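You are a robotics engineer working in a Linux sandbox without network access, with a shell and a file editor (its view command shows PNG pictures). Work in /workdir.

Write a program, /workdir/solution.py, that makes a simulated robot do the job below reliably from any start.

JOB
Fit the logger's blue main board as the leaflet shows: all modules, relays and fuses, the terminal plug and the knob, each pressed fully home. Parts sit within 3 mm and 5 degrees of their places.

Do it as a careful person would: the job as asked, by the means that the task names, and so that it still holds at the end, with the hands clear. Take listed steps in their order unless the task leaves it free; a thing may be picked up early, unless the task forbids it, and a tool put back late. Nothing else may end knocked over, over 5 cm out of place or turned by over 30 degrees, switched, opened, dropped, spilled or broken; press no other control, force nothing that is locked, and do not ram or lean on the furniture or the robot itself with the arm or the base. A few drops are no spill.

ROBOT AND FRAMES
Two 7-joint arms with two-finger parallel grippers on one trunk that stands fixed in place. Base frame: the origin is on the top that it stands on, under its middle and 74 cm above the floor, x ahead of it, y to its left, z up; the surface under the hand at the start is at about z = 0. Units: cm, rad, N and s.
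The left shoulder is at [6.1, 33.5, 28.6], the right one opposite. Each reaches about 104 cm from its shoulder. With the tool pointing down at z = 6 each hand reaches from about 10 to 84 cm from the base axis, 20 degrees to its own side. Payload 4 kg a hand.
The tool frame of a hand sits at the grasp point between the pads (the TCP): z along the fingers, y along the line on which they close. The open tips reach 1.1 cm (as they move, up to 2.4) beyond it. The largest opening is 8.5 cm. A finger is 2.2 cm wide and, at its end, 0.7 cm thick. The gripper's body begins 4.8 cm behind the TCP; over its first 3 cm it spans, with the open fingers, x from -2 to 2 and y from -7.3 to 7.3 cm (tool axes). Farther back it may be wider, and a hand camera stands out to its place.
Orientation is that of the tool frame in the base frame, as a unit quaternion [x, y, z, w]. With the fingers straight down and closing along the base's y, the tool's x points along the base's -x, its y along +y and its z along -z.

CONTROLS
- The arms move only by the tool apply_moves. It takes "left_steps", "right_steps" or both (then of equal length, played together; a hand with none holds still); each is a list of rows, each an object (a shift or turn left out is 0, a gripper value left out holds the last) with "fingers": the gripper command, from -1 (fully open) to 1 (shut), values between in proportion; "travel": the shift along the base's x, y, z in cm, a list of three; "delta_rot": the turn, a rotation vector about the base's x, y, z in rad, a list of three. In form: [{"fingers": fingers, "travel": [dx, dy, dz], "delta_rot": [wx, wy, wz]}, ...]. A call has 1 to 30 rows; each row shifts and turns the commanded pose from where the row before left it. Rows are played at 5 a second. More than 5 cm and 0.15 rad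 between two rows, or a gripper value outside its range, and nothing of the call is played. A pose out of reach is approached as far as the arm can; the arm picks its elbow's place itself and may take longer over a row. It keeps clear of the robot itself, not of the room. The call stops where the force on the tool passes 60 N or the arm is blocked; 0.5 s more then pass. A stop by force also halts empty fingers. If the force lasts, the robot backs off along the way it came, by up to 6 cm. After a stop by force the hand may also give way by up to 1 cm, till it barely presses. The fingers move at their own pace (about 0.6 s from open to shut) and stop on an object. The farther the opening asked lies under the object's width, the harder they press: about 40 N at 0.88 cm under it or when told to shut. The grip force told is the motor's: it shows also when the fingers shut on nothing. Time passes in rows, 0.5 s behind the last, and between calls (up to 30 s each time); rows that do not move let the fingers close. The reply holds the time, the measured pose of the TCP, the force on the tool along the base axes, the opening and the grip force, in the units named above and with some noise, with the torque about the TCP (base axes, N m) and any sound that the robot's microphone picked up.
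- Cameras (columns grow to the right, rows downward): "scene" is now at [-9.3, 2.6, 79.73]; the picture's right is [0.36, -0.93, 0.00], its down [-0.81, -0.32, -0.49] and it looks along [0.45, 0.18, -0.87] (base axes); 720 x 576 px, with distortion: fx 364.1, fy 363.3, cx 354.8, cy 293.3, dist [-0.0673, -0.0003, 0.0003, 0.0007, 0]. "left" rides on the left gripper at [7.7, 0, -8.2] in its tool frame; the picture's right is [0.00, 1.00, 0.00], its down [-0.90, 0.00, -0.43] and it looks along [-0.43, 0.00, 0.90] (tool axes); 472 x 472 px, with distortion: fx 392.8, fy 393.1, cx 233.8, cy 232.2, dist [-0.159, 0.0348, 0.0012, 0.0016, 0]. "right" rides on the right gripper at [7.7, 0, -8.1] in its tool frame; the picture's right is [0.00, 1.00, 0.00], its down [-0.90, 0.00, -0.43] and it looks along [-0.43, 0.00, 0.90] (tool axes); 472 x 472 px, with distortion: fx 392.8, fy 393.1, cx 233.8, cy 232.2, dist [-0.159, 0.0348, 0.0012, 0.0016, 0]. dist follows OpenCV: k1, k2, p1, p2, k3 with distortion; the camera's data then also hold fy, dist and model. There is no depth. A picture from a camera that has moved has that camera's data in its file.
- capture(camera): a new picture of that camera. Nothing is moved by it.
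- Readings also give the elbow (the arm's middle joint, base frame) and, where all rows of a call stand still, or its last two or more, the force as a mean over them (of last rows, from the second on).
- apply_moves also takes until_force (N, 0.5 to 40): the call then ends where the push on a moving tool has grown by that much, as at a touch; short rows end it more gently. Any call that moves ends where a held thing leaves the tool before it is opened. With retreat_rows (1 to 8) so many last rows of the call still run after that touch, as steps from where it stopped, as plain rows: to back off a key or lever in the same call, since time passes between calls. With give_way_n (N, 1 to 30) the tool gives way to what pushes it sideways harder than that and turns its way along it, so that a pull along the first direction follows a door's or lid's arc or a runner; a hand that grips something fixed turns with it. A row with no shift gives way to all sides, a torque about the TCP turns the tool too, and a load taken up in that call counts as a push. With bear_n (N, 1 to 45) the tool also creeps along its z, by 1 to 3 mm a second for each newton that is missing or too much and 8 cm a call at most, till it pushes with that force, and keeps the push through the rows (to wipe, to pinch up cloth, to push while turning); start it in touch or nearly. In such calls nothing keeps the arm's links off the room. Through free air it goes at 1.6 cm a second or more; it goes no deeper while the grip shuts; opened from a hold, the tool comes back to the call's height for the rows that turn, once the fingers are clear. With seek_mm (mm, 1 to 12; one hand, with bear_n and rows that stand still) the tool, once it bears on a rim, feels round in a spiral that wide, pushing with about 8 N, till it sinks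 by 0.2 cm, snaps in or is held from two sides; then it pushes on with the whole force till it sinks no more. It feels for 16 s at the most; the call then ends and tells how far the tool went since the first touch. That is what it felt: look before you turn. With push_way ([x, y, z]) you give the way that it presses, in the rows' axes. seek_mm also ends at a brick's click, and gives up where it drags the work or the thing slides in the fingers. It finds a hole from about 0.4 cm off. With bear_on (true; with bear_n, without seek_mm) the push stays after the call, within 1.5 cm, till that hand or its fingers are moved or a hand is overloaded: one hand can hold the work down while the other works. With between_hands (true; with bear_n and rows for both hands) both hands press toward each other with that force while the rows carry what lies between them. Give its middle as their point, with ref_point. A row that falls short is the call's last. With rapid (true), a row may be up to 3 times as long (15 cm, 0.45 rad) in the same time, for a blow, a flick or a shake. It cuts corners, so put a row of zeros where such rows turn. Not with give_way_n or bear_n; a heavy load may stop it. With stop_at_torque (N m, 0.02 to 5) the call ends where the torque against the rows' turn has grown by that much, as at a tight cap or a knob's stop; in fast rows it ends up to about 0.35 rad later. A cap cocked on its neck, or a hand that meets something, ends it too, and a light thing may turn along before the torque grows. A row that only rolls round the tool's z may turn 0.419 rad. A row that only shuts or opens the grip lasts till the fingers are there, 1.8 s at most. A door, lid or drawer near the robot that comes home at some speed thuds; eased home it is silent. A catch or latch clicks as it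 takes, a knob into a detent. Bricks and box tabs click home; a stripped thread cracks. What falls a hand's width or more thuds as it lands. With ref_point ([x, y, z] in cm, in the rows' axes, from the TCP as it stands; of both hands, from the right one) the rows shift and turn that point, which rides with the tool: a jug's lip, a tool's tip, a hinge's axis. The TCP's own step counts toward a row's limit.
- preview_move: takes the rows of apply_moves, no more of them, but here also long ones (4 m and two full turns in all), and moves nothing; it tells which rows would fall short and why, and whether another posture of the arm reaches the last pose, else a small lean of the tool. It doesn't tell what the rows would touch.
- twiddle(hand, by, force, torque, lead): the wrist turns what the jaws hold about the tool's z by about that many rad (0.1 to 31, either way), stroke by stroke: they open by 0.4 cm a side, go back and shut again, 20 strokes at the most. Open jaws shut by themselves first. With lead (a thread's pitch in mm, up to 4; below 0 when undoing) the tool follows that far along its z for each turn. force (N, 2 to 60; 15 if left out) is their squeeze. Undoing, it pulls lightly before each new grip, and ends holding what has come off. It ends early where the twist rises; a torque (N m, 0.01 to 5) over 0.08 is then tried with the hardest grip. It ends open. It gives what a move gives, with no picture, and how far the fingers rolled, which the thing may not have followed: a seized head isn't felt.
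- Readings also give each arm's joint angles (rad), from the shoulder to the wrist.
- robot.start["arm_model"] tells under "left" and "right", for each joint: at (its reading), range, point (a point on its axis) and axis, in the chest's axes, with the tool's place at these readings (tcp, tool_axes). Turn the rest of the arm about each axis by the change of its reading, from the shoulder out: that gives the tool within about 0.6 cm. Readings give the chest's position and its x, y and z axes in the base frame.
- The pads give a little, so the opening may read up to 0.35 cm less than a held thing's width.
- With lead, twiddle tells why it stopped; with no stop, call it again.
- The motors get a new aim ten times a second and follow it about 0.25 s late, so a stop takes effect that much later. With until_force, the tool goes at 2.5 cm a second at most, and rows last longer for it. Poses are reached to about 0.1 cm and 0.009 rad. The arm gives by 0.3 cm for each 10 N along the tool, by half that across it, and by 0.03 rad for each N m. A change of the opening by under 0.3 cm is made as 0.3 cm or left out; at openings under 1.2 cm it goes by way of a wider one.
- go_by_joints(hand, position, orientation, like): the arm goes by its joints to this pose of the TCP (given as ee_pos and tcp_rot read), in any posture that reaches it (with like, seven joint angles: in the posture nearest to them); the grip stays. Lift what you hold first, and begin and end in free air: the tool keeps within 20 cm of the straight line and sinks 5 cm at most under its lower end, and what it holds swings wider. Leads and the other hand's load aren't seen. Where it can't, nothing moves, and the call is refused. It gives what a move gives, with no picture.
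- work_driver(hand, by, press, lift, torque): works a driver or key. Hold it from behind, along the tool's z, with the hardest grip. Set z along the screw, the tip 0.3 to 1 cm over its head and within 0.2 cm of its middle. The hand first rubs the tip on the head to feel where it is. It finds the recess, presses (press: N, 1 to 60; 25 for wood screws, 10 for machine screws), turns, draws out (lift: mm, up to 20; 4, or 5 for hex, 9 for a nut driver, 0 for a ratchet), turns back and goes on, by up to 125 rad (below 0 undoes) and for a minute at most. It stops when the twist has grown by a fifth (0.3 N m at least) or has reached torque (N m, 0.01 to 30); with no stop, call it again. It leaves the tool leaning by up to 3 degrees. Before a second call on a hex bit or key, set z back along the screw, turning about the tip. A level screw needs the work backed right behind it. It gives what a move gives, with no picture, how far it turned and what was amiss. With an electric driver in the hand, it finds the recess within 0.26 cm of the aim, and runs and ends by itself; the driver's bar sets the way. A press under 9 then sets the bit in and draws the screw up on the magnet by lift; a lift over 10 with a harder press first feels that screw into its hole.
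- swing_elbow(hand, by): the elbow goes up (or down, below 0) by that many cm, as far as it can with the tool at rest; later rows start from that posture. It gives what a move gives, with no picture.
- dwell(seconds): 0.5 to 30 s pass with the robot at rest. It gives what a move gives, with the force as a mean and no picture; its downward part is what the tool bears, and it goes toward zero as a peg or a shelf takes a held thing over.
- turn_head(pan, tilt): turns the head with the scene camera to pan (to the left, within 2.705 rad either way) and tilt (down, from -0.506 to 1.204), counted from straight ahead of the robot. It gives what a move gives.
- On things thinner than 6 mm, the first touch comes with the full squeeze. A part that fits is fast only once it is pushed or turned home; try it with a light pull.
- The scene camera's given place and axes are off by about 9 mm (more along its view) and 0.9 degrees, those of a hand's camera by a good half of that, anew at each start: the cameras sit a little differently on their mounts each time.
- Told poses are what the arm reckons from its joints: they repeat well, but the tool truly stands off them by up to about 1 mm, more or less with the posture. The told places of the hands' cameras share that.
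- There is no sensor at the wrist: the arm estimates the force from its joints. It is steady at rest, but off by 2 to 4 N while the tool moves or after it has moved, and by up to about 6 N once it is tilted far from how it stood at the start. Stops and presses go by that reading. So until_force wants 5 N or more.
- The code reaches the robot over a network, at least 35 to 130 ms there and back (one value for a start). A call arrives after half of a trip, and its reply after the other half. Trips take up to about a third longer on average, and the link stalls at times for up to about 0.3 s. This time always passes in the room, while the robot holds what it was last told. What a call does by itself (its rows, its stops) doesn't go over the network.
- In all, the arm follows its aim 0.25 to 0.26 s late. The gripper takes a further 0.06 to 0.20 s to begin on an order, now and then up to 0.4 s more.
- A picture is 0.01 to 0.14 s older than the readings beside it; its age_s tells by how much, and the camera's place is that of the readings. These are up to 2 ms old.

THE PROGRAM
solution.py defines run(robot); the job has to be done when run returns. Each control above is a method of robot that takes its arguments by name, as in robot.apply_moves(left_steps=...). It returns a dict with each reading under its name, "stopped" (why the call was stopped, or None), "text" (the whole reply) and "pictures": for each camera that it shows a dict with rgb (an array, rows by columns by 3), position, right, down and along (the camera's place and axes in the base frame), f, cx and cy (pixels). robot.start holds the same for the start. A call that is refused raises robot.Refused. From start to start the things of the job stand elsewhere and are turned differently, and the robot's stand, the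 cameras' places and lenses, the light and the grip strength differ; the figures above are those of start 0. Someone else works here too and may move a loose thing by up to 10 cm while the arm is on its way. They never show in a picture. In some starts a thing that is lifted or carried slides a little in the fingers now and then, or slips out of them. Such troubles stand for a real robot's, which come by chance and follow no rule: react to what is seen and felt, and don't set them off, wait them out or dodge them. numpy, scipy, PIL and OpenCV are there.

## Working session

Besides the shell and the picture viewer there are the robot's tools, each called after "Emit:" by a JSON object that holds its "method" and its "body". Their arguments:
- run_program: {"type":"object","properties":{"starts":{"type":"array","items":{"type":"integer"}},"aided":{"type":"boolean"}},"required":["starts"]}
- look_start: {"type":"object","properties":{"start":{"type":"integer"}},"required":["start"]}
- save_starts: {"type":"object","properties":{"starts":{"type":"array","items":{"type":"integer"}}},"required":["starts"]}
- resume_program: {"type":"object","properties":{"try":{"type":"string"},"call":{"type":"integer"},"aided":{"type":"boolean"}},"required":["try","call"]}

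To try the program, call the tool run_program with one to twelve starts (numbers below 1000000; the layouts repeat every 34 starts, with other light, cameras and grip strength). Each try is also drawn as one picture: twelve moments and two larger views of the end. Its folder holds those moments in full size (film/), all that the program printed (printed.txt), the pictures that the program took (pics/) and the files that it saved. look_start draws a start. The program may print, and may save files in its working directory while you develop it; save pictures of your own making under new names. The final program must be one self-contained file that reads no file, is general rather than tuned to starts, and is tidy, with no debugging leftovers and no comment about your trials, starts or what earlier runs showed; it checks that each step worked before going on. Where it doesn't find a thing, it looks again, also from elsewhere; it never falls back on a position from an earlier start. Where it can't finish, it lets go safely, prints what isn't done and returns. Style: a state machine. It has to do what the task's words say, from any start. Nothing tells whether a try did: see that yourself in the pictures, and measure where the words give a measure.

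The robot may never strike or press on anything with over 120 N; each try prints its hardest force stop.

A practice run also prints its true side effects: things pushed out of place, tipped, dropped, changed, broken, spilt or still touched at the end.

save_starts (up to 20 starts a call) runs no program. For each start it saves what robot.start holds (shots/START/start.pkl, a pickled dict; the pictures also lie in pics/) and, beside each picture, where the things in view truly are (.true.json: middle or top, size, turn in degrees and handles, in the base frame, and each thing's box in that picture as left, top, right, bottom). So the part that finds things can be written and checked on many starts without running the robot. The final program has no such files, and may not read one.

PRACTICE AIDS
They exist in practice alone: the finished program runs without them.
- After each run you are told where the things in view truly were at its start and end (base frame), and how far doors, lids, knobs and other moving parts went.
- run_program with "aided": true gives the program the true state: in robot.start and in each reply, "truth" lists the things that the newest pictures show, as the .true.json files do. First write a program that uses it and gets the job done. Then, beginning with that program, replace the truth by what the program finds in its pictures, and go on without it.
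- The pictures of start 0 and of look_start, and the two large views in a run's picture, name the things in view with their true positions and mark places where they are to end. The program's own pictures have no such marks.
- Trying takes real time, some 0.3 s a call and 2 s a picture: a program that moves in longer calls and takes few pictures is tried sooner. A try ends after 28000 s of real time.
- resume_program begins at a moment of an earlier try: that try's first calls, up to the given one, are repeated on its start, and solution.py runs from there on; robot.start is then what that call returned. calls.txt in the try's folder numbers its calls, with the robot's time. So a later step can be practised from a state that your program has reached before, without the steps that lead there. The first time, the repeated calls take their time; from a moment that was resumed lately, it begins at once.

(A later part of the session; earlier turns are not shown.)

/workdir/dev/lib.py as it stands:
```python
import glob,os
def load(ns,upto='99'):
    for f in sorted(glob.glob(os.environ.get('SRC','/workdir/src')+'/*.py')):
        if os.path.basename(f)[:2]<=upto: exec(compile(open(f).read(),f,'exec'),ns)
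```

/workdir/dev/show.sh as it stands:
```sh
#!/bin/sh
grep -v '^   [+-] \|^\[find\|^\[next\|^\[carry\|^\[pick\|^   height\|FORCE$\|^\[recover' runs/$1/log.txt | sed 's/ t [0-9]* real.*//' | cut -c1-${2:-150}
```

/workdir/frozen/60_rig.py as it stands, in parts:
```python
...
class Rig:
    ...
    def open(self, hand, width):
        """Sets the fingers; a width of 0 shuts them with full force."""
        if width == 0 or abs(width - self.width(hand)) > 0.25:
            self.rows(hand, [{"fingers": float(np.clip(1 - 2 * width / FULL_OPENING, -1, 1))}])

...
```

```bash
cd /workdir && cat src/20_things.py
```

```text
# ---------------------------------------------------------------------------- the things of the job
# A part's frame has the board's axes when it is fitted, with the origin under its tongues.

TONGUE, DECK, SOCKET_TOP = 0.8, 1.8, 2.7
CARD_TOP = TONGUE + 0.16

# Keyed pairs of tongues: half their spacing, the length of the one at +y, the length of the other.
KEYS = {"display": (1.35, 4.1, 2.4), "controller": (1.2, 4.8, 3.3), "driver": (1.45, 2.6, 1.6),
        "shunt": (1.05, 2.0, 1.1), "relay": (0.64, 2.0, 1.2)}
PLUG_TONGUES = ((-0.56, 0.97), (0.76, 0.57))
PLUG_POLES = (-0.85, -0.283, 0.283, 0.85)

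# The leaflet's steps in their order: the kind of part and its place on the board.
STEPS = (("display", -6.2, 3.8), ("controller", -6.6, -1.4), ("driver", 1.4, 3.8), ("shunt", 0.8, -1.4),
         ("relay", 7.2, 4.2), ("relay", 7.2, -0.2), ("red fuse", -8.6, -5.4), ("blue fuse", -4.6, -5.4),
         ("plug", 0.8, -5.3), ("knob", 7.6, -4.4))


def decal(paint, x, y, length, depth, height):
    return block(paint, x, y, length, depth, height - 0.01, height + 0.003)


def socket(paint, x, y, length, depth, low, high, rim):
    return [block(paint, x, y, length, depth, low, high),
            decal("hole", x, y, length - 2 * rim, depth - 2 * rim, high)]


def tongues(name):
    spacing, *lengths = KEYS[name]
    return [block("black", 0, y, length, 0.44, 0, TONGUE) for y, length in zip((spacing, -spacing), lengths)]


def module(name, paint, length, depth, *fittings):
    spacing, *lengths = KEYS[name]
    pins = [decal("solder", 0, y, row - 0.1, 0.15, CARD_TOP) for y, row in zip((spacing, -spacing), lengths)]
    return Model([*tongues(name), block(paint, 0, 0, length, depth, TONGUE, CARD_TOP), *pins, *fittings])


def fuse(paint):
    return Model([*(block("steel", x, 0, 0.52, 0.07, 0, 0.65) for x in (-0.46, 0.46)),
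                  block(paint, 0, 0, 1.85, 0.41, 0.65, 1.7), block(paint, 0, 0, 1.92, 0.47, 1.7, 1.9)], 0.08)


def main_board():
    pieces = [block("steel", 0, 0, 24.4, 15.4, 0, 0.6), block("board", 0, 0, 22.0, 13.4, DECK - 0.16, DECK)]
    pieces += [drum("steel", x, y, 0.52, DECK, DECK + 0.12, 3) for x in (-10.52, 10.52) for y in (-6.22, 6.22)]
    for name, x, y in STEPS:
        if name in KEYS:
            spacing, *lengths = KEYS[name]
            for side, length in zip((spacing, -spacing), lengths):
                pieces += socket("black", x, y + side, length + 0.48, 0.93, DECK, SOCKET_TOP, 0.18)
        elif name == "plug":
            for side, length in PLUG_TONGUES:
                pieces += socket("green", x + side, y, length + 0.44, 1.22, DECK, SOCKET_TOP, 0.14)
        elif name == "knob":
            pieces += [block("steel", x, y, 1.3, 1.3, DECK, 2.48), drum("steel", x, y, 0.6, 2.48, 4.3, 3)]
        else:
            pieces += socket("white", x, y, 2.06, 0.75, DECK, SOCKET_TOP, 0.28)
    return Model(pieces, 0.25)


@dataclass
class Clasp:
    """A block of a part that the pads can hold by its faces across z; a rough one only encloses the part."""
    frame: np.ndarray
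    half: np.ndarray
    dislike: float
    rough: bool = False

    @property
    def width(self):
        return 2 * self.half[2]


def clasp(axis, x, y, length, depth, low, high, dislike=0.0, yaw=0.0):
    half = np.array([length, depth, high - low]) / 2
    order = [(axis + 1) % 3, (axis + 2) % 3, axis]
    return Clasp(pose(turn(EZ * yaw)[:, order], (x, y, (low + high) / 2)), half[order], dislike)


def rough_clasps(model, place):
    """Upright blocks round a part as it lies, in all directions; those in line with its own axes are liked best."""
    first = heading(place[:3, np.abs(place[2, :3]).argmin()])
    for yaw in first + np.arange(12) * np.pi / 12:
        axes = place[:3, :3].T @ turn(EZ * yaw)[:, [1, 2, 0]]
        corners = model.solid.corners().reshape(-1, 3) @ axes
        low, high = corners.min(0), corners.max(0)
        if high[2] - low[2] < 7.2:
            slant = np.arccos(min(np.abs(axes[:, 2]).max(), 1))
            yield Clasp(pose(axes, axes @ (low + high) / 2), (high - low) / 2, 2 + 8 * slant, True)


class Kind:
    """A kind of thing. Twins are the turns that change nothing, the double is one that is easily mistaken.

    Its origin is at the height home when it is fitted, and lead above that when it first meets its socket.
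    The margin is what the fingers keep from everything else while they hold it.
    """

    def __init__(self, model, clasps=(), symmetry=1, double=EZ, home=2.0, lead=0.7, margin=0.17):
        self.model, self.clasps, self.home, self.lead, self.margin = model, clasps, home, lead, margin
        self.double = None if double is None else nudge(np.r_[0, 0, 0, double * np.pi], model.middle)
        self.twins = [flat_pose(0, 0, 2 * np.pi * k / symmetry) for k in range(symmetry)]
        self.rolls, self.sides = symmetry > 2, []
        for up in model.resting_sides():
            if all(up @ twin[:3, :3] @ other < 0.97 for other in self.sides for twin in self.twins):
                self.sides.append(up)
        self.all_sides = np.array([twin[:3, :3] @ side for side in self.sides for twin in self.twins])
        self.telling = [paint for paint in model.palette if PAINTS[paint] not in DULL_PAINTS]

    def nearest_side(self, ups):
        return self.all_sides[(ups @ self.all_sides.T).argmax(-1)]

    def landing(self, ups):
        """For directions that point up when the thing is let go on a table, those that do once it has toppled."""
        corners = self.model.solid.corners().reshape(-1, 3) - self.model.weight
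        for step in np.linspace(0.12, 0.02, 40):
            foot = corners[(ups @ corners.T).argmin(1)]
            ups = unit(ups + step * unit(foot - ups * (foot * ups).sum(1, keepdims=True)))
        return self.nearest_side(ups)


def module_kind(name, paint, length, depth, fittings, grip_block, dislikes):
    spacing, long, short = KEYS[name]
    clasps = [clasp(axis, *grip_block, dislike) for axis, dislike in enumerate(dislikes)]
    clasps += [clasp(1, 0, 0, short, 2 * spacing + 0.44, 0, TONGUE, 1.0),
               clasp(0, 0, spacing, long, 0.44, 0, TONGUE, 1.5)]
    return Kind(module(name, paint, length, depth, *fittings), clasps)


def fuse_kind(paint):
    """At its ends a fuse is held by the body alone: on the cap, which stands proud, it would twist."""
    clasps = [clasp(0, 0, 0, 1.8, 0.41, 0.65, 1.55), clasp(1, 0, 0, 1.9, 0.44, 0.65, 1.9),
              clasp(2, 0, 0, 1.9, 0.44, 0, 1.9, 3.0)]
    return Kind(fuse(paint), clasps, symmetry=2, double=None, home=2.1, lead=0.6, margin=0.06)


BOARD = main_board()
KINDS = {
    "display": module_kind(
        "display", "laminate", 8.0, 3.6,
        [block("black", 0, 0, 7.08, 2.36, CARD_TOP, 1.86), decal("screen", 0, 0, 6.42, 1.53, 1.86)],
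        (0, 0, 7.08, 2.36, CARD_TOP, 1.86), (1.0, 0.0)),
    "controller": module_kind(
        "controller", "pine", 6.2, 3.0,
        [block("steel", -0.6, 0, 3.0, 1.7, CARD_TOP, 1.75), block("steel", 2.68, 0, 0.84, 0.9, CARD_TOP, 1.28),
         drum("red", -2.63, 0.29, 0.38, CARD_TOP, 1.17, 2)],
        (-0.6, 0, 3.0, 1.7, CARD_TOP, 1.75), (1.0, 0.0)),
    "driver": module_kind(
        "driver", "wine", 3.6, 3.6,
        [block("black", -0.39, 0, 2.2, 2.0, CARD_TOP, 1.25),
         *(block("black", -1.415 + 0.41 * k, 0, 0.15, 2.0, 1.25, 2.68) for k in range(6)),
         *(drum("navy", 1.25, y, 0.77, CARD_TOP, 2.02, 3) for y in (-0.49, 0.49)),
         *(drum("steel", 1.25, y, 0.57, 2.01, 2.04, 3) for y in (-0.49, 0.49))],
        (-0.39, 0, 2.2, 2.0, CARD_TOP, 2.68), (1.0, 0.0)),
    "shunt": module_kind(
        "shunt", "violet", 3.0, 2.8, [block("white", -0.2, 0, 2.2, 1.2, CARD_TOP, 1.95)],
        (-0.2, 0, 2.2, 1.2, CARD_TOP, 1.95), (0.0, 0.8)),
    "relay": Kind(
        Model([*tongues("relay"), block("black", 0, 0, 2.78, 2.16, TONGUE, 1.2),
               block("orange", 0, 0, 2.78, 2.16, 1.2, 3.87), decal("white", 0, 0.67, 1.7, 0.36, 3.87)]),
        [*(clasp(axis, 0, 0, 2.78, 2.16, TONGUE, 3.87) for axis in (0, 1)), clasp(2, 0, 0, 1.2, 1.7, 0, 3.87, 2.0)]),
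    "red fuse": fuse_kind("red"),
    "blue fuse": fuse_kind("blue"),
    "plug": Kind(
        Model([*(block("green", x, 0, length, 0.79, 0, TONGUE) for x, length in PLUG_TONGUES),
               block("green", 0, 0, 2.39, 1.47, TONGUE, 2.27),
               *(drum("steel", x, 0.18, 0.36, 2.26, 2.285, 2) for x in PLUG_POLES),
               *(block("black", x, -0.732, 0.32, 0.013, 1.25, 1.6) for x in PLUG_POLES)], 0.1),
        [*(clasp(axis, 0, 0, 2.39, 1.47, TONGUE, 2.27) for axis in (0, 1)), clasp(2, 0, 0, 2.0, 0.79, 0, 2.27, 2.0)]),
    "knob": Kind(
        Model([drum("mirror", 0, 0, 2.02, 0, 1.6, 6), drum("mirror", 0, 0, 1.82, 1.6, 1.7, 6),
               drum("hole", 0, 0, 0.65, -0.003, 0.01, 2)], 0.1),
        [clasp(1, 0, 0, 0.6, 2.02, 0, 1.65, 0.0, yaw) for yaw in np.arange(6) * np.pi / 6],
        symmetry=12, double=EX, home=3.0, lead=1.3),
    "stand": Kind(
        Model([block("grey", 0, 0, 4.4, 7.58, 0, 0.3),
               *(piece for y in (-2, 2) for piece in socket("grey", 0, y, 2.15, 0.85, 0.3, 1.2, 0.3))], 0.2),
        symmetry=2, double=None),
}
BOARD_KIND = Kind(BOARD)
BOARD_KIND.sides, BOARD_KIND.telling = [EZ], [PAINTS.index("board")]
SEATS = [flat_pose(x, y, 0, KINDS[name].home) for name, x, y in STEPS]


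@lru_cache(None)
def assembled(steps):
    """The board with the parts of these steps on it; its long edges, which cast shadows, count for little."""
    parts = [(paint, boxes.moved(SEATS[step])) for step in steps for paint, boxes in KINDS[STEPS[step][0]].model.pieces]
    return Model(BOARD.pieces + parts, 0.14, 8)
```

```bash
cd /workdir && ls shots/1 shots/1/pics 2>/dev/null | head -20; f=$(ls shots/1/pics/*scene*.true.json | head -1); python3 -c "
import json,sys
d=json.load(open('$f'))
print(type(d))
for t in (d if isinstance(d,list) else d.get('things',d)): print(t)
"; cat dev/hooks.py | head -120
```

```text
shots/1:
pics
start.pkl

shots/1/pics:
000_left.json
000_left.png
000_left.true.json
000_right.json
000_right.png
000_right.true.json
000_scene.json
000_scene.png
000_scene.true.json
<class 'dict'>
{'name': 'blue main board', 'centre': [25.8, 3.4, 2.1], 'size': [24.4, 15.4, 4.3], 'yaw': 93.0, 'tilt': 0, 'foot_top_z': [0.0, 4.3], 'box': [286, 284, 405, 353]}
{'name': 'display module', 'centre': [23.1, 33.9, 0.9], 'size': [8.0, 3.6, 1.9], 'yaw': 8.0, 'tilt': 0, 'foot_top_z': [0.0, 1.9], 'box': [193, 306, 212, 343]}
{'name': 'controller module', 'centre': [11.8, 20.0, 0.9], 'size': [6.2, 3.0, 1.8], 'yaw': -168.0, 'tilt': 0, 'foot_top_z': [0.0, 1.8], 'box': [251, 362, 268, 395]}
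{'name': 'red driver module', 'centre': [33.1, -30.9, 1.4], 'size': [3.6, 3.6, 2.7], 'yaw': -114.0, 'tilt': 0, 'foot_top_z': [0.0, 2.7], 'box': [492, 281, 511, 301]}
{'name': 'purple shunt module', 'centre': [27.2, -39.2, 1.0], 'size': [3.0, 2.8, 2.0], 'yaw': 161.0, 'tilt': 0, 'foot_top_z': [0.0, 2.0], 'box': [535, 308, 550, 324]}
{'name': 'orange relay', 'centre': [23.5, -13.1, 1.1], 'size': [2.8, 2.2, 3.9], 'yaw': 67.0, 'tilt': 90, 'foot_top_z': [0.0, 2.2], 'box': [415, 316, 433, 338]}
{'name': 'orange relay', 'centre': [22.0, -31.3, 1.1], 'size': [2.8, 2.2, 3.9], 'yaw': 56.0, 'tilt': 90, 'foot_top_z': [0.0, 2.2], 'box': [501, 325, 521, 347]}
{'name': 'red blade fuse', 'centre': [48.8, 31.3, 0.2], 'size': [1.9, 0.5, 1.9], 'yaw': 105.0, 'tilt': 88, 'foot_top_z': [-0.1, 0.5], 'box': [231, 224, 240, 232]}
{'name': 'blue blade fuse', 'centre': [17.1, 27.5, 0.2], 'size': [1.9, 0.5, 1.9], 'yaw': -79.0, 'tilt': 88, 'foot_top_z': [-0.1, 0.5], 'box': [223, 348, 233, 358]}
{'name': 'green terminal plug', 'centre': [16.5, -24.6, 0.8], 'size': [2.4, 1.5, 2.3], 'yaw': -82.0, 'tilt': 90, 'foot_top_z': [0.0, 1.5], 'box': [473, 356, 489, 369]}
{'name': 'silver knob', 'centre': [22.4, -19.4, 0.9], 'size': [2.0, 2.0, 1.7], 'yaw': -155.0, 'tilt': 0, 'foot_top_z': [0.0, 1.7], 'box': [448, 329, 459, 341]}
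{'name': 'logger leaflet', 'centre': [50.4, -16.9, 13.3], 'size': [42.0, 19.3, 26.5], 'yaw': -89.0, 'tilt': 0, 'foot_top_z': [0.0, 26.5], 'box': [345, 122, 553, 262]}
{'name': 'fuse stand', 'centre': [27.5, 26.5, 0.6], 'size': [4.4, 7.6, 1.2], 'yaw': -90.0, 'tilt': 0, 'foot_top_z': [0.0, 1.2], 'box': [228, 291, 254, 325]}
EXTRA_STATES=['line_up','approach','overlook','watch']
def sg(s): return 'g%.1f q%.2f s%.2f n%d sc%.2f'%(s.gain,s.quality,s.fit.support,s.fit.count,s.score)
after(World,'place_board',lambda r,w,p:print('   board',r and (pp(r.place),sg(r),tru(BOARD_KIND,r.place))))
LL=[None]
def leaf(r,w,*a):
    if w.leaflet is not LL[0]: print('   leaflet',w.leaflet is not None and pp(w.leaflet));LL[0]=w.leaflet
after(World,'place_leaflet',leaf)
after(World,'note_changes',lambda r,w,p:w.changes and print('   changes',np.array(w.changes).round(1).tolist(),'pic',rec().pics))
after(None,'calibrate',lambda r,p,f,b,pr:print('   calib sup %.2f'%f[-1].support,difference(r[0],np.eye(4))*(1,1,1,57,57,57),pp(r[1])))
_obs=World.observe
def observe(w,p,busy=None):
    old=list(w.loose);t=time.time();_obs(w,p,busy)
    for x in w.loose:
        if x not in old: print('   + %s %s%s pic %d'%(nm(x.kind),pp(x.place),tru(x.kind,x.place),rec().pics))
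    for x in old:
        if x not in w.loose: print('   - %s %s%s pic %d'%(nm(x.kind),pp(x.place),tru(x.kind,x.place),rec().pics))
World.observe=observe
after(World,'measure',lambda r,w,part,p:print('   measure %s %s %s lead %.2f%s pic %d'%(nm(part.kind),pp(r[0].place),sg(r[0]),r[1],tru(part.kind,r[0].place),rec().pics)))
after(World,'settle',lambda r,w,part,*a:print('   settle',part.where,pp(part.place),tru(part.kind,part.place)))
after(World,'confirm',lambda r,w,part,p:print('   confirm',r,pp(part.place),tru(part.kind,part.place),'pic',rec().pics))
after(World,'sight_board',lambda r,w,p:print('   sight_board',None if r is None else difference(inverse(w.board)@r,np.eye(4))*(1,1,1,57,57,57),'sup %.2f n %d'%(LAST[0].support,LAST[0].count)))
after(World,'height_over_seat',lambda r,w,step,p,*a:print('   height',step,r if r is None else '%.2f'%r,' | '.join('%.2f '%(x.place-w.seat(step))[2,3]+sg(x) for x in EXM[-3:]),'pic',rec().pics))
EXM=[]
after(None,'examine',lambda r,*a,**k:EXM.__setitem__(slice(None),EXM[-2:]+[r]))
LAST=[None]
after(None,'fit_pose',lambda r,*a,**k:LAST.__setitem__(0,r))
def tl(T): return '%d%s'%(np.degrees(np.arccos(np.clip(-T[2,2],-1,1)))+.5,'' if abs(T[2,0])<.05 else 'h' if T[2,0]>0 else 'l')
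after(Planner,'plan',lambda m,pl,st,*a:print('   plan',m and '%s w%.2f %s>%s %s %s cost %.1f'%(m.hand,m.width,tl(st.place@m.grip),tl(m.end.place@m.grip),m.end.where,pp(m.end.place),m.cost)))
after(Planner,'tumble',lambda m,pl,st:print('   tumble',m and '%s w%.2f rough %d %s>%s %s fall %.1f lands %.0f'%(m.hand,m.width,m.rough,tl(st.place@m.grip),tl(m.end.place@m.grip),pp(m.end.place),pl.kind.model.solid.moved(m.end.place).bottom(),np.degrees(np.arccos(pl.kind.landing(m.end.place[None,2,:3])[0,2])))))
def rows_log(r,rig,hand,rows,**k):
    j=J[0];s=''
    if j.mover.hold and j.move and j.mover.held_place()[2,3]-j.move.end.place[2,3]<2.2 and np.linalg.norm((j.mover.held_place()-j.move.end.place)[:2,3])<1:
        e=j.move.end.place;print('     #%d rel'%rec().n,difference(inverse(e)@j.mover.held_place(),np.eye(4))*(1,1,1,57,57,57),'F',rig.reply[hand+'_contact_force'],'w',rig.width(hand),'%.0fN'%k['until_force'] if 'until_force' in k else 'seek' if k else '')
    elif len(rows)==1 and rows[0].get('fingers')==1: print('     #%d shut w %.2f F %s'%(rec().n,rig.width(hand),rig.reply[hand+'_contact_force']))
after(Rig,'rows',rows_log)

def tin(tool,place,model):
    c=carry(place,model.middle);T=[t for t in rec().truth if NAMES.get(t['name'])==nm(J[0].kind)]
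    if not T: return ''
    t=min(T,key=lambda t:np.linalg.norm(t['centre']-c));return 'TRUE d%s y%.0f/%.0f t%.0f/%.0f'%(c-t['centre'],t['yaw'],np.degrees(heading(place[:3,0])),t['tilt'],np.degrees(np.arccos(np.clip(place[2,2],-1,1))))
def dd(r,tool,place,model): return difference(inverse(tool)@r.place,inverse(tool)@place,carry(inverse(tool)@place,model.middle))*(1,1,1,57,57,57)
after(None,'fit_held',lambda r,p,m,tool,place:print('   held',dd(r,tool,place,m),'sup %.2f n %d pic %d'%(r.support,r.count,rec().pics),tin(tool,r.place,m)))
after(None,'fit_gripped',lambda r,p,m,tool,place:print('   gripped',dd(r[0],tool,place,m),'sup %.2f n %d marks %d pic %d'%(r[0].support,r[0].count,len(r[1].points),rec().pics),tin(tool,r[0].place,m)))

DROP=eval(os.environ.get('DROP','None'))
DR=np.random.default_rng(int(os.environ.get('SEED','0')));DROPPED={}
_carry=Job.carry
def carry_and_drop(job):
    """practice only: lets the part fall on the way, to exercise the recovery"""
    if DROP and DROPPED.get(job.step,0)<DROP.get('each',1) and job.step in DROP.get('steps',range(10)) and (job.move.end.where=='board' or not DROP.get('board')):
        DROPPED[job.step]=DROPPED.get(job.step,0)+1;m=job.mover;h=job.move.hand
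        way=m.route(h,job.move.postures[1])
        if way:
            qs=np.vstack([between(a,b,.05) for a,b in zip([job.rig.posture(h)]+way,way)])
            P=job.rig.chains[h].forward(qs)[2]@m.hold.offset
            ok=np.arange(1,len(qs))
            if DROP.get('board'): ok=[k for k in ok if np.all(np.abs(carry(inverse(job.world.board),P[k,:3,3])[:2])<(12.5,8))] or ok[-1:]
            m.travel(h,qs[DR.choice(ok)]);print('  ** DROP at',pp(m.held_place()));job.rig.open(h,job.rig.width(h)+1.2)
            job.rig.call('dwell',seconds=1.5);raise Dropped('dropped for practice')
    return _carry(job)
Job.carry=carry_and_drop

after(None,'fit_watched',lambda r,p,m,o,tool,place:print('   watched',dd(r,tool,place,m),'sup %.2f n %d pic %d'%(r.support,r.count,rec().pics),tin(tool,r.place,m)))
```

```bash
cd /workdir && cat dev/devrun.py; cat dev/around.sh; sh dev/around.sh 032_start22 "insert" 0 14 200 2>&1 | tail -70
```

```text
"""dev wrapper: logs states, records replies (log.pkl), checkpoints; replay offline with dev/replay.py"""
import sys,os,pickle,time,io,traceback,re,json
sys.path.insert(0,'/workdir/dev')
import lib;lib.load(globals())
np.set_printoptions(precision=2,suppress=True,linewidth=220)
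NAMES={'display module':'display','controller module':'controller','red driver module':'driver','purple shunt module':'shunt','orange relay':'relay','red blade fuse':'red fuse','blue blade fuse':'blue fuse','green terminal plug':'plug','silver knob':'knob','fuse stand':'stand','blue main board':'board','logger leaflet':'leaflet'}
KN={id(v):k for k,v in KINDS.items()};KN[id(BOARD_KIND)]='board'
def nm(k): return KN[id(k)]
def pp(P): return '(%.2f %.2f %.2f y%.1f t%.1f)'%(*P[:3,3],np.degrees(heading(P[:3,0])),np.degrees(np.arccos(np.clip(P[2,2],-1,1))))
class Rec:
    """wraps the robot"""
    def __init__(s,r,keep=True):
        s.r=r;s.start=r.start;s.Refused=r.Refused;s.n=0;s.pics=0;s.t=r.start.get('time',0);s.truth={};s.f=open('log.pkl','wb') if keep else None;s.put(('start',{},r.start));s.real=0
    def put(s,x):
        if s.f: pickle.dump(x,s.f);s.f.flush()
    def __getattr__(s,name):
        def f(**kw):
            s.n+=1;t0=time.time()
            try: o=getattr(s.r,name)(**kw)
            except s.Refused as e: s.put((name,kw,str(e)));raise
            finally: s.real+=time.time()-t0
            o=dict(o);s.put((name,kw,o));s.t=o.get('time',s.t);s.pics=s.n if name=='capture' else s.pics
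            if o.get('stopped'): print('     #%d %s STOP %s'%(s.n,name,o['stopped'].replace('the force on the tool changed by as much as was asked','FORCE').replace("; the commanded pose now lies on the row's line, as far along as the tool got",'')[:200]))
            if o.get('heard'): print('     #%d heard %s'%(s.n,o['heard']))
            if name=='capture' and o.get('truth'): s.truth=o['truth']
            return o
        return f
class P(pickle.Pickler):
    def persistent_id(s,o):
        if isinstance(o,Kind): return nm(o)
        if isinstance(o,Rec): return 'robot'
        if isinstance(o,Picture):
            if not hasattr(o,'file'):
                o.file=os.path.abspath('kept_%d.pkl'%rec().n);pickle.dump({k:v.astype(np.float16) if k in('rgb','smooth') else v for k,v in o.__dict__.items()},open(o.file,'wb'))
            return o.file
def loadck(b,robot):
    class U(pickle.Unpickler):
        def persistent_load(s,k):
            if k.endswith('.pkl'):
                p=Picture.__new__(Picture);p.__dict__={a:v.astype(np.float32) if a in('rgb','smooth') else v for a,v in pickle.load(open(k,'rb')).items()};return p
            return robot if k=='robot' else BOARD_KIND if k=='board' else KINDS[k]
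    return U(io.BytesIO(b)).load()
def after(cls,name,fn):
    old=getattr(cls,name) if cls else globals()[name]
    def new(*a,**k):
        r=old(*a,**k);fn(r,*a,**k);return r
    if cls: setattr(cls,name,new)
    else: globals()[name]=new
J=[None]
def rec(): return J[0].rig.robot
def tru(kind,place):
    c=carry(place,kind.model.middle);T=[t for t in rec().truth if NAMES.get(t['name'])==nm(kind)]
    if not T: return ''
    t=min(T,key=lambda t:np.linalg.norm(t['centre']-c));return ' TRUE d%s y%.0f t%.0f'%(c-t['centre'],t['yaw'],t['tilt'])
exec(open('/workdir/dev/hooks.py').read())
STATES=['survey','calibrate','take_stock','next_step','find','inspect','plan','pick','carry','set_down','insert','press','verify','recover','final_check','finish']
STATES+=[n for n in EXTRA_STATES if hasattr(Job,n)]
CK=[]
def wrap(name):
    old=getattr(Job,name)
    def new(s):
        r=s.rig.robot;J[0]=s
        print('[%s] step %s #%d pic %d t %.0f real %.0f (robot %.0f)'%(name,s.step,r.n,r.pics,r.t,time.time()-T0,r.real),flush=True)
        if r.f:
            tb=s.world.table
            if tb is not None: pics=tb.__dict__.pop('pictures',None)
            b=io.BytesIO();P(b).dump(s)
            if tb is not None and pics: tb.pictures=pics
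            pickle.dump((r.n,name,r.pics,b.getvalue()),open('ck.pkl','ab'))
        try: return old(s)
        except Setback as e: print('  !! SETBACK in %s step %s #%d: %s'%(name,s.step,r.n,str(e)[:200]));SB.append((s.step,name,str(e)[:50]));raise
    new.__name__=name;setattr(Job,name,new)
SB=[]
for n in STATES: wrap(n)
T0=time.time()
job_run=run
SO=[None]
def summary(r):
    sys.stdout.close();sys.stdout=SO[0];print(*[l[:150] for l in open('log.txt').read().split('\n')[-3:] if l[:1] not in ' ['],end='')
    print('SUMMARY calls %d pics %d t %.0f real %.0f (robot %.0f) fitted %d setbacks %s'%(r.n,r.pics,r.t,time.time()-T0,r.real,len(J[0].world.fitted),' '.join('%s:%s:%s x%d;'%(a,b,c[-16:],SB.count((a,b,c))) for a,b,c in list(dict.fromkeys(SB))[:12])))
def run(robot):
    global T0;T0=time.time();SB.clear()
    r=Rec(robot);SO[0]=sys.stdout;sys.stdout=open('log.txt','w')
    try: job_run(r)
    except Exception: traceback.print_exc(file=sys.stdout)
    summary(r)
def checkpoints(folder):
    f=open(folder+'/ck.pkl','rb');out=[]
    while True:
        try: out.append(pickle.load(f))
        except EOFError: return out
def resume(robot,folder,call,state=None,edit=None):
    n,name,pics,b=[c for c in checkpoints(folder) if c[0]==call and state in(None,c[1])][0]
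    r=Rec(robot);r.n=n;r.pics=pics;job=loadck(b,r);J[0]=job
    SO[0]=sys.stdout;sys.stdout=open('log.txt','w')
    if edit: edit(job)
    job.survey=getattr(job,name) if name!='survey' else job.survey
    try: job.run()
    except Exception: traceback.print_exc(file=sys.stdout)
    summary(r)
def attach(robot,folder,call,state=None):
    n,name,pics,b=[c for c in checkpoints('/workdir/runs/'+folder) if c[0]==call and state in(None,c[1])][0]
    r=Rec(robot);r.n=n;r.pics=pics;job=loadck(b,r);J[0]=job
    return job,name
def true_of(name,near=None):
    T=[t for t in rec().truth if NAMES.get(t['name'])==name]
    return None if not T else T[0] if near is None else min(T,key=lambda t:np.linalg.norm(t['centre']-near))
#!/bin/sh
# around.sh RUN "pattern" before after
sh dev/show.sh $1 ${5:-135} | grep -v '^\[overlook\|^   leaflet' | grep -B${3:-6} -A${4:-0} "SETBACK in $2"
```

```bash
cd /workdir && for r in runs/034_start2* runs/032_start2*; do echo "== $r"; awk '/^\[insert\] step [67]/{p=1} /^\[next_step\]/{p=0} p' $r/log.txt | grep -v 'sight_board\|leaflet\|STOP\|overlook' | cut -c1-150 | head -40; done | head -230
```

```text
== runs/034_start26
[insert] step 6 #532 pic 531 t 1127 real 679 (robot 495)
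     #533 rel [ 0.03  0.02  0.2  -0.29  0.22  0.15] F [-0.9, 0.6, 2.3] w 1.84 20N
   held [-0.2   0.03  0.06  0.03 -8.35 -0.05] sup 0.97 n 61 pic 534 TRUE d[ 0.03  0.08 -0.23] y-102/-101 t1/8
   watched [ 0.19 -0.03 -0.08 -0.15  6.92  0.  ] sup 0.92 n 143 pic 535 TRUE d[-0.05  0.06 -0.04] y-102/-101 t1/1
     #536 rel [ 0.01  0.04  0.2  -0.04  0.05  0.22] F [-0.5, -1.4, 1.7] w 1.84 28N
   held [-0.19  0.02  0.07  0.1  -6.83 -0.2 ] sup 0.98 n 62 pic 537 TRUE d[ 0.05  0.06 -0.2 ] y-101/-101 t2/7
   watched [ 0.17 -0.03 -0.07 -0.08  6.72  0.01] sup 0.92 n 144 pic 538 TRUE d[-0.03  0.05 -0.03] y-101/-101 t2/0
[verify] step 6 #540 pic 538 t 1140 real 692 (robot 506)
   height 6 0.19 0.19 g3.7 q0.47 s0.90 n117 sc0.68 | 0.19 g3.7 q0.47 s0.89 n116 sc0.68 | 0.67 g1.4 q0.16 s0.42 n66 sc0.29 pic 546
[press] step 6 #546 pic 546 t 1155 real 698 (robot 511)
     #549 shut w 0.00 F [0.2, 1.8, 0.6]
     #551 heard snap
[verify] step 6 #552 pic 546 t 1171 real 705 (robot 518)
   height 6 -0.05 -0.06 g5.2 q0.68 s0.85 n104 sc0.77 | -0.05 g5.2 q0.68 s0.86 n105 sc0.77 | 0.43 g1.8 q0.23 s0.32 n48 sc0.27 pic 556
[insert] step 7 #623 pic 622 t 1315 real 790 (robot 580)
     #624 rel [ 0.03  0.05  0.12 -0.3  -0.14 -0.14] F [-1.7, 0.3, 3.6] w 1.84 20N
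   held [-0.19  0.    0.11  0.1  -0.96 -0.14] sup 0.92 n 65 pic 625 TRUE d[-0.1   0.08 -0.13] y-104/-102 t2/1
   watched [ 0.1   0.   -0.11  0.07 -0.33 -0.01] sup 0.74 n 110 pic 626 TRUE d[ 0.04  0.05 -0.12] y-104/-102 t2/1
     #627 rel [ 0.03  0.01  0.16 -0.66  0.26 -0.26] F [-1.9, 1.1, 2.2] w 1.84 28N
   held [ -0.01  -0.01  -0.04   0.3  -10.18  -0.42] sup 0.76 n 53 pic 628 TRUE d[-0.01  0.04 -0.13] y-103/-102 t2/11
   watched [-0.03  0.    0.09 -0.01  7.57  0.03] sup 0.75 n 107 pic 629 TRUE d[-0.09  0.05 -0.17] y-103/-102 t2/3
[verify] step 7 #631 pic 629 t 1328 real 807 (robot 594)
   height 7 0.19 0.17 g2.9 q0.37 s0.82 n103 sc0.60 | 0.19 g2.9 q0.38 s0.84 n106 sc0.61 | 0.65 g0.4 q0.05 s0.33 n51 sc0.19 pic 636
[press] step 7 #636 pic 636 t 1338 real 811 (robot 597)
     #639 shut w 0.00 F [0.0, 0.1, 1.7]
     #641 heard snap
[verify] step 7 #642 pic 636 t 1352 real 819 (robot 605)
   height 7 -0.09 -0.09 g1.7 q0.42 s0.65 n92 sc0.54 | -0.09 g1.7 q0.42 s0.65 n92 sc0.54 | 0.50 g1.1 q0.25 s0.26 n40 sc0.26 pic 646
== runs/034_start27
[insert] step 6 #555 pic 554 t 1182 real 731 (robot 522)
     #556 rel [ 0.04 -0.02  0.28 -0.29  0.05 -0.23] F [-0.6, 1.4, 2.7] w 1.88 20N
   held [-0.01 -0.02 -0.01  0.03  0.01 -0.03] sup 0.62 n 40 pic 557 TRUE d[ 0.08 -0.02 -0.14] y-100/-102 t1/1
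   watched [-0.04 -0.   -0.   -0.03 -0.25 -0.02] sup 0.63 n 90 pic 558 TRUE d[ 0.05 -0.01 -0.12] y-100/-102 t1/1
     #559 rel [ 0.01 -0.07  0.29 -0.71 -0.03 -0.29] F [-2.3, 0.7, 3.0] w 1.88 28N
   held [ 0.   -0.    0.    0.04 -0.   -0.03] sup 0.69 n 44 pic 560 TRUE d[ 0.05 -0.01 -0.12] y-100/-102 t1/1
   watched [ 0.11  0.01 -0.08 -0.01  6.98 -0.01] sup 0.65 n 89 pic 561 TRUE d[ 0.18 -0.05 -0.11] y-100/-102 t1/6
[verify] step 6 #563 pic 561 t 1196 real 747 (robot 534)
   height 6 0.43 0.12 g2.6 q0.47 s0.53 n66 sc0.50 | 0.43 g3.4 q0.67 s0.85 n115 sc0.76 | 0.43 g3.4 q0.67 s0.86 n116 sc0.76 pic 570
   height 6 0.35 0.14 g2.9 q0.70 s0.52 n75 sc0.61 | 0.35 g3.3 q0.79 s0.73 n109 sc0.76 | 0.36 g3.3 q0.80 s0.68 n102 sc0.74 pic 574
  !! SETBACK in verify step 6 #574: the part is not home
[recover] step 6 #574 pic 574 t 1219 real 757 (robot 542)
[find] step 6 #577 pic 577 t 1224 real 760 (robot 544)
[inspect] step 6 #577 pic 577 t 1224 real 760 (robot 544)
   measure red fuse (26.58 17.56 2.49 y80.2 t1.1) g10.5 q0.81 s0.79 n230 sc0.80 lead inf TRUE d[ 0.06  0.06 -0.16] y-100 t0 pic 584
   settle propped (26.58 17.56 2.49 y80.2 t1.1)  TRUE d[ 0.06  0.06 -0.16] y-100 t0
[plan] step 6 #584 pic 584 t 1238 real 768 (robot 549)
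   plan right w0.44 1>0 board (26.58 17.56 2.11 y-101.9 t0.0) cost 2.2
[approach] step 6 #585 pic 585 t 1238 real 771 (robot 550)
   confirm True (26.63 17.50 2.57 y81.8 t1.0)  TRUE d[ 0.11  0.01 -0.08] y-100 t0 pic 592
[pick] step 6 #595 pic 592 t 1261 real 779 (robot 557)
     #596 shut w 0.53 F [-3.5, 0.2, -0.2]
   gripped [-0. -0. -0. -0.  0.  0.] sup 0.44 n 4 marks 5 pic 597 TRUE d[-0.01  0.02 -0.09] y-99/81 t1/1
[carry] step 6 #598 pic 597 t 1263 real 781 (robot 560)
[watch] step 6 #602 pic 597 t 1275 real 789 (robot 567)
[line_up] step 6 #604 pic 597 t 1280 real 792 (robot 570)
   held [ 0.   -0.07  0.    0.03 -0.   -0.03] sup 0.50 n 2 pic 605 TRUE d[ 0.07  0.08 -0.04] y78/-102 t0/0
   watched [ 0.04 -0.    0.03 -0.   -0.3  -0.02] sup 1.00 n 28 pic 606 TRUE d[ 0.06  0.04 -0.07] y78/-102 t0/0
     #607 rel [ 0.04 -0.05  1.33 -0.3   0.17  0.02] F [0.0, -0.2, -0.2] w 0.53 10N
   held [ 0.    0.02  0.   -0.01 -0.    0.01] sup 1.00 n 4 pic 608 TRUE d[ 0.01  0.05 -0.09] y78/-102 t1/0
   watched [-0.08  0.    0.15  0.    0.74  0.02] sup 0.83 n 20 pic 609 TRUE d[ 0.02  0.13 -0.34] y78/-102 t1/1
     #610 rel [-0.   -0.    0.99  0.02  0.05  0.12] F [0.4, 0.3, -1.0] w 0.53 7N
[insert] step 6 #610 pic 609 t 1285 real 799 (robot 575)
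     #611 heard snap
     #611 rel [-0.13 -0.02 -0.16 -0.16  0.19  0.12] F [-0.2, -3.4, 14.1] w 0.53 20N
     #612 rel [-0.13 -0.03 -0.16 -0.16  0.19  0.12] F [1.7, 1.7, 0.3] w 0.53 
[verify] step 6 #614 pic 609 t 1293 real 805 (robot 581)
   height 6 0.00 -0.00 g3.5 q0.43 s0.80 n98 sc0.62 | 0.00 g3.4 q0.43 s0.84 n102 sc0.63 | 0.51 g0.9 q0.10 s0.35 n53 sc0.23 pic 621
[insert] step 7 #655 pic 654 t 1374 real 858 (robot 619)
     #656 heard snap
== runs/034_start28
[insert] step 6 #461 pic 460 t 1032 real 609 (robot 425)
     #462 heard snap
     #462 rel [ 0.    0.04 -0.01 -0.34  0.5   0.04] F [0.2, 2.8, 2.8] w 1.92 20N
[verify] step 6 #464 pic 460 t 1040 real 615 (robot 430)
   height 6 -0.03 -0.03 g5.2 q0.60 s0.87 n104 sc0.73 | 0.28 g3.1 q0.32 s0.41 n58 sc0.37 | 0.49 g1.6 q0.11 s0.25 n39 sc0.18 pic 469
[insert] step 7 #513 pic 512 t 1152 real 689 (robot 482)
     #514 heard snap
     #514 rel [ 0.02  0.02  0.   -0.52 -0.15 -0.24] F [0.5, -0.2, -0.8] w 1.83 20N
[verify] step 7 #516 pic 512 t 1159 real 695 (robot 488)
   height 7 -0.04 -0.04 g6.8 q0.77 s0.93 n111 sc0.85 | 0.26 g4.2 q0.40 s0.37 n53 sc0.38 | 0.57 g1.4 q0.04 s0.18 n27 sc0.11 pic 521
== runs/034_start29
[insert] step 6 #526 pic 525 t 1156 real 673 (robot 477)
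     #527 rel [-0.02  0.03  0.18 -0.24  0.12  0.33] F [-2.9, 0.5, -0.4] w 1.85 20N
   held [-0.   -0.05 -0.    0.15 -0.   -0.17] sup 0.76 n 51 pic 528 TRUE d[-0.04 -0.04 -0.04] y-90/-88 t2/1
   watched [-0.05  0.01  0.06  0.24  0.85 -0.21] sup 0.64 n 87 pic 529 TRUE d[-0.11 -0.06 -0.07] y-90/-87 t2/1
     #530 rel [-0.05 -0.02  0.18 -0.22  0.2   0.43] F [-1.1, 1.3, 0.0] w 1.85 28N
   held [-0.    0.04 -0.    0.11 -0.   -0.14] sup 0.82 n 49 pic 531 TRUE d[-0.11 -0.09 -0.07] y-89/-87 t1/1
   watched [-0.    0.01 -0.    0.27 -0.93 -0.2 ] sup 0.67 n 91 pic 532 TRUE d[-0.11 -0.1  -0.07] y-89/-87 t1/2
[verify] step 6 #534 pic 532 t 1171 real 692 (robot 492)
   height 6 0.16 0.16 g3.3 q0.96 s0.68 n95 sc0.82 | 0.16 g3.3 q0.97 s0.70 n98 sc0.83 | 0.47 g2.7 q0.81 s0.57 n80 sc0.69 pic 541
[press] step 6 #541 pic 541 t 1184 real 697 (robot 496)
     #544 shut w 0.00 F [-2.0, -0.7, -1.7]
     #546 heard snap
[verify] step 6 #547 pic 541 t 1202 real 706 (robot 505)
   height 6 -0.09 -0.09 g3.2 q0.97 s0.82 n98 sc0.90 | 0.66 g1.8 q0.52 s0.58 n76 sc0.55 | 0.66 g1.7 q0.51 s0.54 n74 sc0.53 pic 551
[insert] step 7 #589 pic 588 t 1286 real 755 (robot 546)
     #590 heard snap
     #590 rel [ 0.06 -0.01 -0.01 -0.16 -0.03 -0.23] F [-3.7, 1.5, -0.2] w 1.91 20N
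[verify] step 7 #592 pic 588 t 1294 real 761 (robot 551)
   height 7 -0.00 -0.00 g6.9 q0.80 s0.87 n90 sc0.83 | 0.00 g6.9 q0.80 s0.87 n90 sc0.83 | 0.52 g2.0 q0.22 s0.17 n26 sc0.20 pic 599
== runs/032_start22
[insert] step 6 #465 pic 464 t 1051 real 527 (robot 364)
     #466 heard snap
     #466 rel [ 0.06 -0.   -0.12 -0.75 -0.3  -0.33] F [-2.0, -2.6, 18.7] w 1.92 20N
     #467 rel [ 0.05 -0.01 -0.11 -0.92 -0.14 -0.52] F [-2.4, -3.9, 19.6] w 1.92 20N
     #468 rel [ 0.06  0.01 -0.1  -0.05 -0.04 -0.15] F [0.1, 0.5, 1.7] w 1.92 
[verify] step 6 #470 pic 464 t 1061 real 533 (robot 369)
   height 6 -0.06 -0.06 g3.7 q0.47 s0.74 n90 sc0.60 | 0.24 g1.9 q0.23 s0.28 n37 sc0.26 | 0.42 g0.9 q0.11 s0.32 n48 sc0.22 pic 477
[insert] step 7 #548 pic 547 t 1220 real 620 (robot 433)
     #549 heard snap
     #549 rel [ 0.05 -0.   -0.02 -0.5  -0.02 -0.2 ] F [-1.3, 1.2, 2.8] w 1.92 20N
     #550 rel [ 0.05  0.   -0.02 -0.5   0.04 -0.35] F [-0.5, 1.1, 2.5] w 1.92 20N
[verify] step 7 #552 pic 547 t 1231 real 631 (robot 444)
   height 7 -0.02 -0.02 g1.7 q-1.00 s0.84 n102 sc-0.75 | -0.02 g1.7 q-1.00 s0.84 n102 sc-0.75 | 0.47 g-0.1 q-0.16 s0.35 n53 sc0.09 pic 559
== runs/032_start23
[insert] step 6 #513 pic 512 t 1065 real 582 (robot 388)
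     #514 heard snap
     #514 rel [ 0.04  0.04  0.05 -0.48 -0.16  0.22] F [-1.3, -0.6, 2.4] w 1.92 20N
     #515 rel [ 0.04  0.05  0.05 -0.28 -0.02  0.18] F [-1.5, -0.4, 1.5] w 1.92 20N
[verify] step 6 #517 pic 512 t 1074 real 590 (robot 396)
   height 6 0.04 0.04 g3.0 q0.35 s0.60 n76 sc0.48 | 0.04 g3.0 q0.35 s0.60 n76 sc0.47 | 0.57 g0.0 q-0.00 s0.18 n30 sc0.09 pic 524
[insert] step 7 #565 pic 564 t 1182 real 662 (robot 445)
     #566 heard snap
     #566 rel [-0.07  0.    0.03 -0.5   0.24 -0.18] F [-0.6, -0.6, 2.2] w 1.89 20N
     #567 rel [-0.09  0.01  0.01 -0.1  -0.06 -0.21] F [-1.0, -0.1, 2.6] w 1.89 20N
[verify] step 7 #569 pic 564 t 1191 real 670 (robot 453)
   height 7 0.09 0.09 g1.7 q0.35 s0.62 n76 sc0.48 | 0.09 g1.7 q0.34 s0.61 n75 sc0.48 | 0.20 g1.5 q0.31 s0.50 n62 sc0.40 pic 577
== runs/032_start24
[insert] step 6 #507 pic 506 t 1105 real 597 (robot 402)
     #508 heard snap
     #508 rel [ 0.06 -0.02 -0.06 -0.69  0.19 -0.37] F [-2.4, -0.9, 1.6] w 1.82 20N
     #509 rel [ 0.08 -0.02 -0.09 -0.94 -0.13 -0.26] F [-2.8, -6.1, 17.5] w 1.82 20N
     #510 rel [ 0.08 -0.02 -0.08 -0.08 -0.    0.07] F [-1.6, -0.5, 2.1] w 1.82 
[verify] step 6 #512 pic 506 t 1116 real 606 (robot 411)
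   height 6 -0.05 -0.05 g7.4 q0.85 s0.67 n80 sc0.76 | 0.24 g5.5 q0.62 s0.31 n40 sc0.47 | 0.50 g2.8 q0.29 s0.36 n55 sc0.33 pic 517
[insert] step 7 #583 pic 582 t 1249 real 687 (robot 471)
     #584 heard snap
     #584 rel [ 0.03 -0.    0.01 -0.68 -0.38 -0.48] F [-1.7, -1.7, 2.6] w 1.89 20N
     #585 rel [ 0.03 -0.    0.01 -0.68 -0.3  -0.27] F [-1.5, -1.6, 2.7] w 1.89 20N
[verify] step 7 #587 pic 582 t 1260 real 697 (robot 480)
   height 7 -0.03 -0.05 g1.9 q0.13 s0.81 n95 sc0.38 | -0.03 g1.9 q0.12 s0.82 n97 sc0.37 | 0.61 g-0.4 q-0.11 s0.22 n32 sc0.05 pic 594
== runs/032_start25
[insert] step 6 #556 pic 555 t 1208 real 645 (robot 434)
     #557 heard snap
     #557 rel [-0.02  0.04 -0.08 -0.39  0.14 -0.24] F [0.7, -3.2, 1.9] w 1.93 20N
     #558 rel [-0.03  0.03 -0.1  -0.86  0.15 -0.13] F [-1.9, -6.9, 18.4] w 1.93 20N
     #559 rel [-0.04  0.03 -0.09 -0.25  0.22 -0.02] F [0.3, -3.1, 3.3] w 1.93 
[verify] step 6 #561 pic 555 t 1219 real 655 (robot 443)
   height 6 0.06 0.05 g4.1 q0.51 s0.73 n91 sc0.62 | 0.06 g4.1 q0.51 s0.74 n93 sc0.63 | 0.43 g1.7 q0.20 s0.27 n42 sc0.24 pic 567
[insert] step 7 #604 pic 603 t 1310 real 709 (robot 484)
     #605 heard snap
     #605 rel [-0.02  0.03  0.02 -0.5   0.25  0.01] F [0.4, 0.9, 2.3] w 1.88 20N
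     #606 rel [-0.04  0.04  0.02 -0.16 -0.01 -0.15] F [0.4, -0.3, 3.0] w 1.88 20N
[verify] step 7 #608 pic 603 t 1320 real 718 (robot 493)
   height 7 0.01 0.01 g4.6 q0.56 s0.93 n112 sc0.74 | 0.01 g4.6 q0.56 s0.85 n104 sc0.71 | 0.38 g2.2 q0.26 s0.28 n41 sc0.27 pic 614
```

```bash
cd /workdir && cat > dev/seated2.py <<'E'
"""seated2.py RUNS...: true heights (centre, foot, top) of fitted parts, last capture"""
import sys,glob,pickle,numpy as np,collections
S=collections.defaultdict(list)
for n in sys.argv[1:]:
  for d in sorted(glob.glob('/workdir/runs/%03d_*'%int(n))):
    try: f=open(d+'/log.pkl','rb')
    except OSError: continue
    last={}
    while True:
        try: name,kw,o=pickle.load(f)
        except Exception: break
        if name=='capture' and isinstance(o,dict) and o.get('truth'):
            b=[t for t in o['truth'] if 'main board' in t['name']]
            if not b: continue
            b=b[0];a=np.radians(b['yaw']);R=np.array([[np.cos(a),-np.sin(a),0],[np.sin(a),np.cos(a),0],[0,0,1]])
            for t in o['truth']:
                p=(np.array(t['centre'])-b['centre'])@R
                if t is not b and abs(p[0])<11 and abs(p[1])<7 and p[2]<2.4: last[t['name']+('+' if 'relay' in t['name'] and p[1]>2 else '')]=(t['centre'][2],*t['foot_top_z'],t['tilt'])
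    for k,v in last.items(): S[k].append(v)
for k,v in S.items():
    print(k,sorted(collections.Counter(v).items()))
E
OMP_NUM_THREADS=1 python3 dev/seated2.py 30 31 32 34
```

```text
display module [((3.0, 2.1, 3.9, 0), 12), ((3.0, 2.1, 4.0, 0), 2), ((3.0, 2.1, 4.0, 1), 1)]
controller module [((2.9, 2.1, 3.8, 0), 7), ((3.0, 2.1, 3.8, 0), 6), ((3.0, 2.1, 3.9, 1), 1), ((3.0, 2.1, 3.9, 2), 1)]
red driver module [((3.4, 2.1, 4.8, 0), 13), ((3.4, 2.1, 4.8, 1), 2)]
purple shunt module [((3.0, 2.1, 4.0, 0), 7), ((3.1, 2.1, 4.1, 1), 5), ((3.1, 2.1, 4.2, 3), 3)]
orange relay+ [((4.0, 2.1, 6.0, 0), 10), ((4.0, 2.1, 6.0, 1), 3), ((4.0, 2.1, 6.0, 2), 1), ((4.1, 2.1, 6.1, 3), 1)]
orange relay [((4.0, 2.1, 6.0, 0), 3), ((4.0, 2.1, 6.0, 1), 6), ((4.0, 2.1, 6.0, 2), 1), ((4.1, 2.1, 6.0, 2), 1), ((4.1, 2.1, 6.1, 2), 1), ((4.1, 2.1, 6.1, 3), 2), ((4.1, 2.1, 6.1, 4), 1)]
red blade fuse [((3.1, 2.2, 4.1, 1), 4), ((3.2, 2.2, 4.1, 0), 6), ((3.2, 2.2, 4.2, 0), 1), ((3.2, 2.2, 4.2, 1), 1), ((3.2, 2.3, 4.2, 0), 2), ((3.3, 2.3, 4.2, 0), 1)]
blue blade fuse [((3.1, 2.2, 4.1, 0), 1), ((3.1, 2.2, 4.1, 1), 3), ((3.2, 2.2, 4.1, 0), 6), ((3.2, 2.2, 4.2, 0), 1), ((3.2, 2.3, 4.2, 1), 1), ((3.3, 2.3, 4.2, 0), 1), ((3.3, 2.3, 4.3, 1), 2)]
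green terminal plug [((3.2, 2.1, 4.4, 0), 7), ((3.2, 2.1, 4.4, 1), 6), ((3.2, 2.1, 4.4, 2), 2)]
silver knob [((3.9, 3.1, 4.8, 0), 15)]
```

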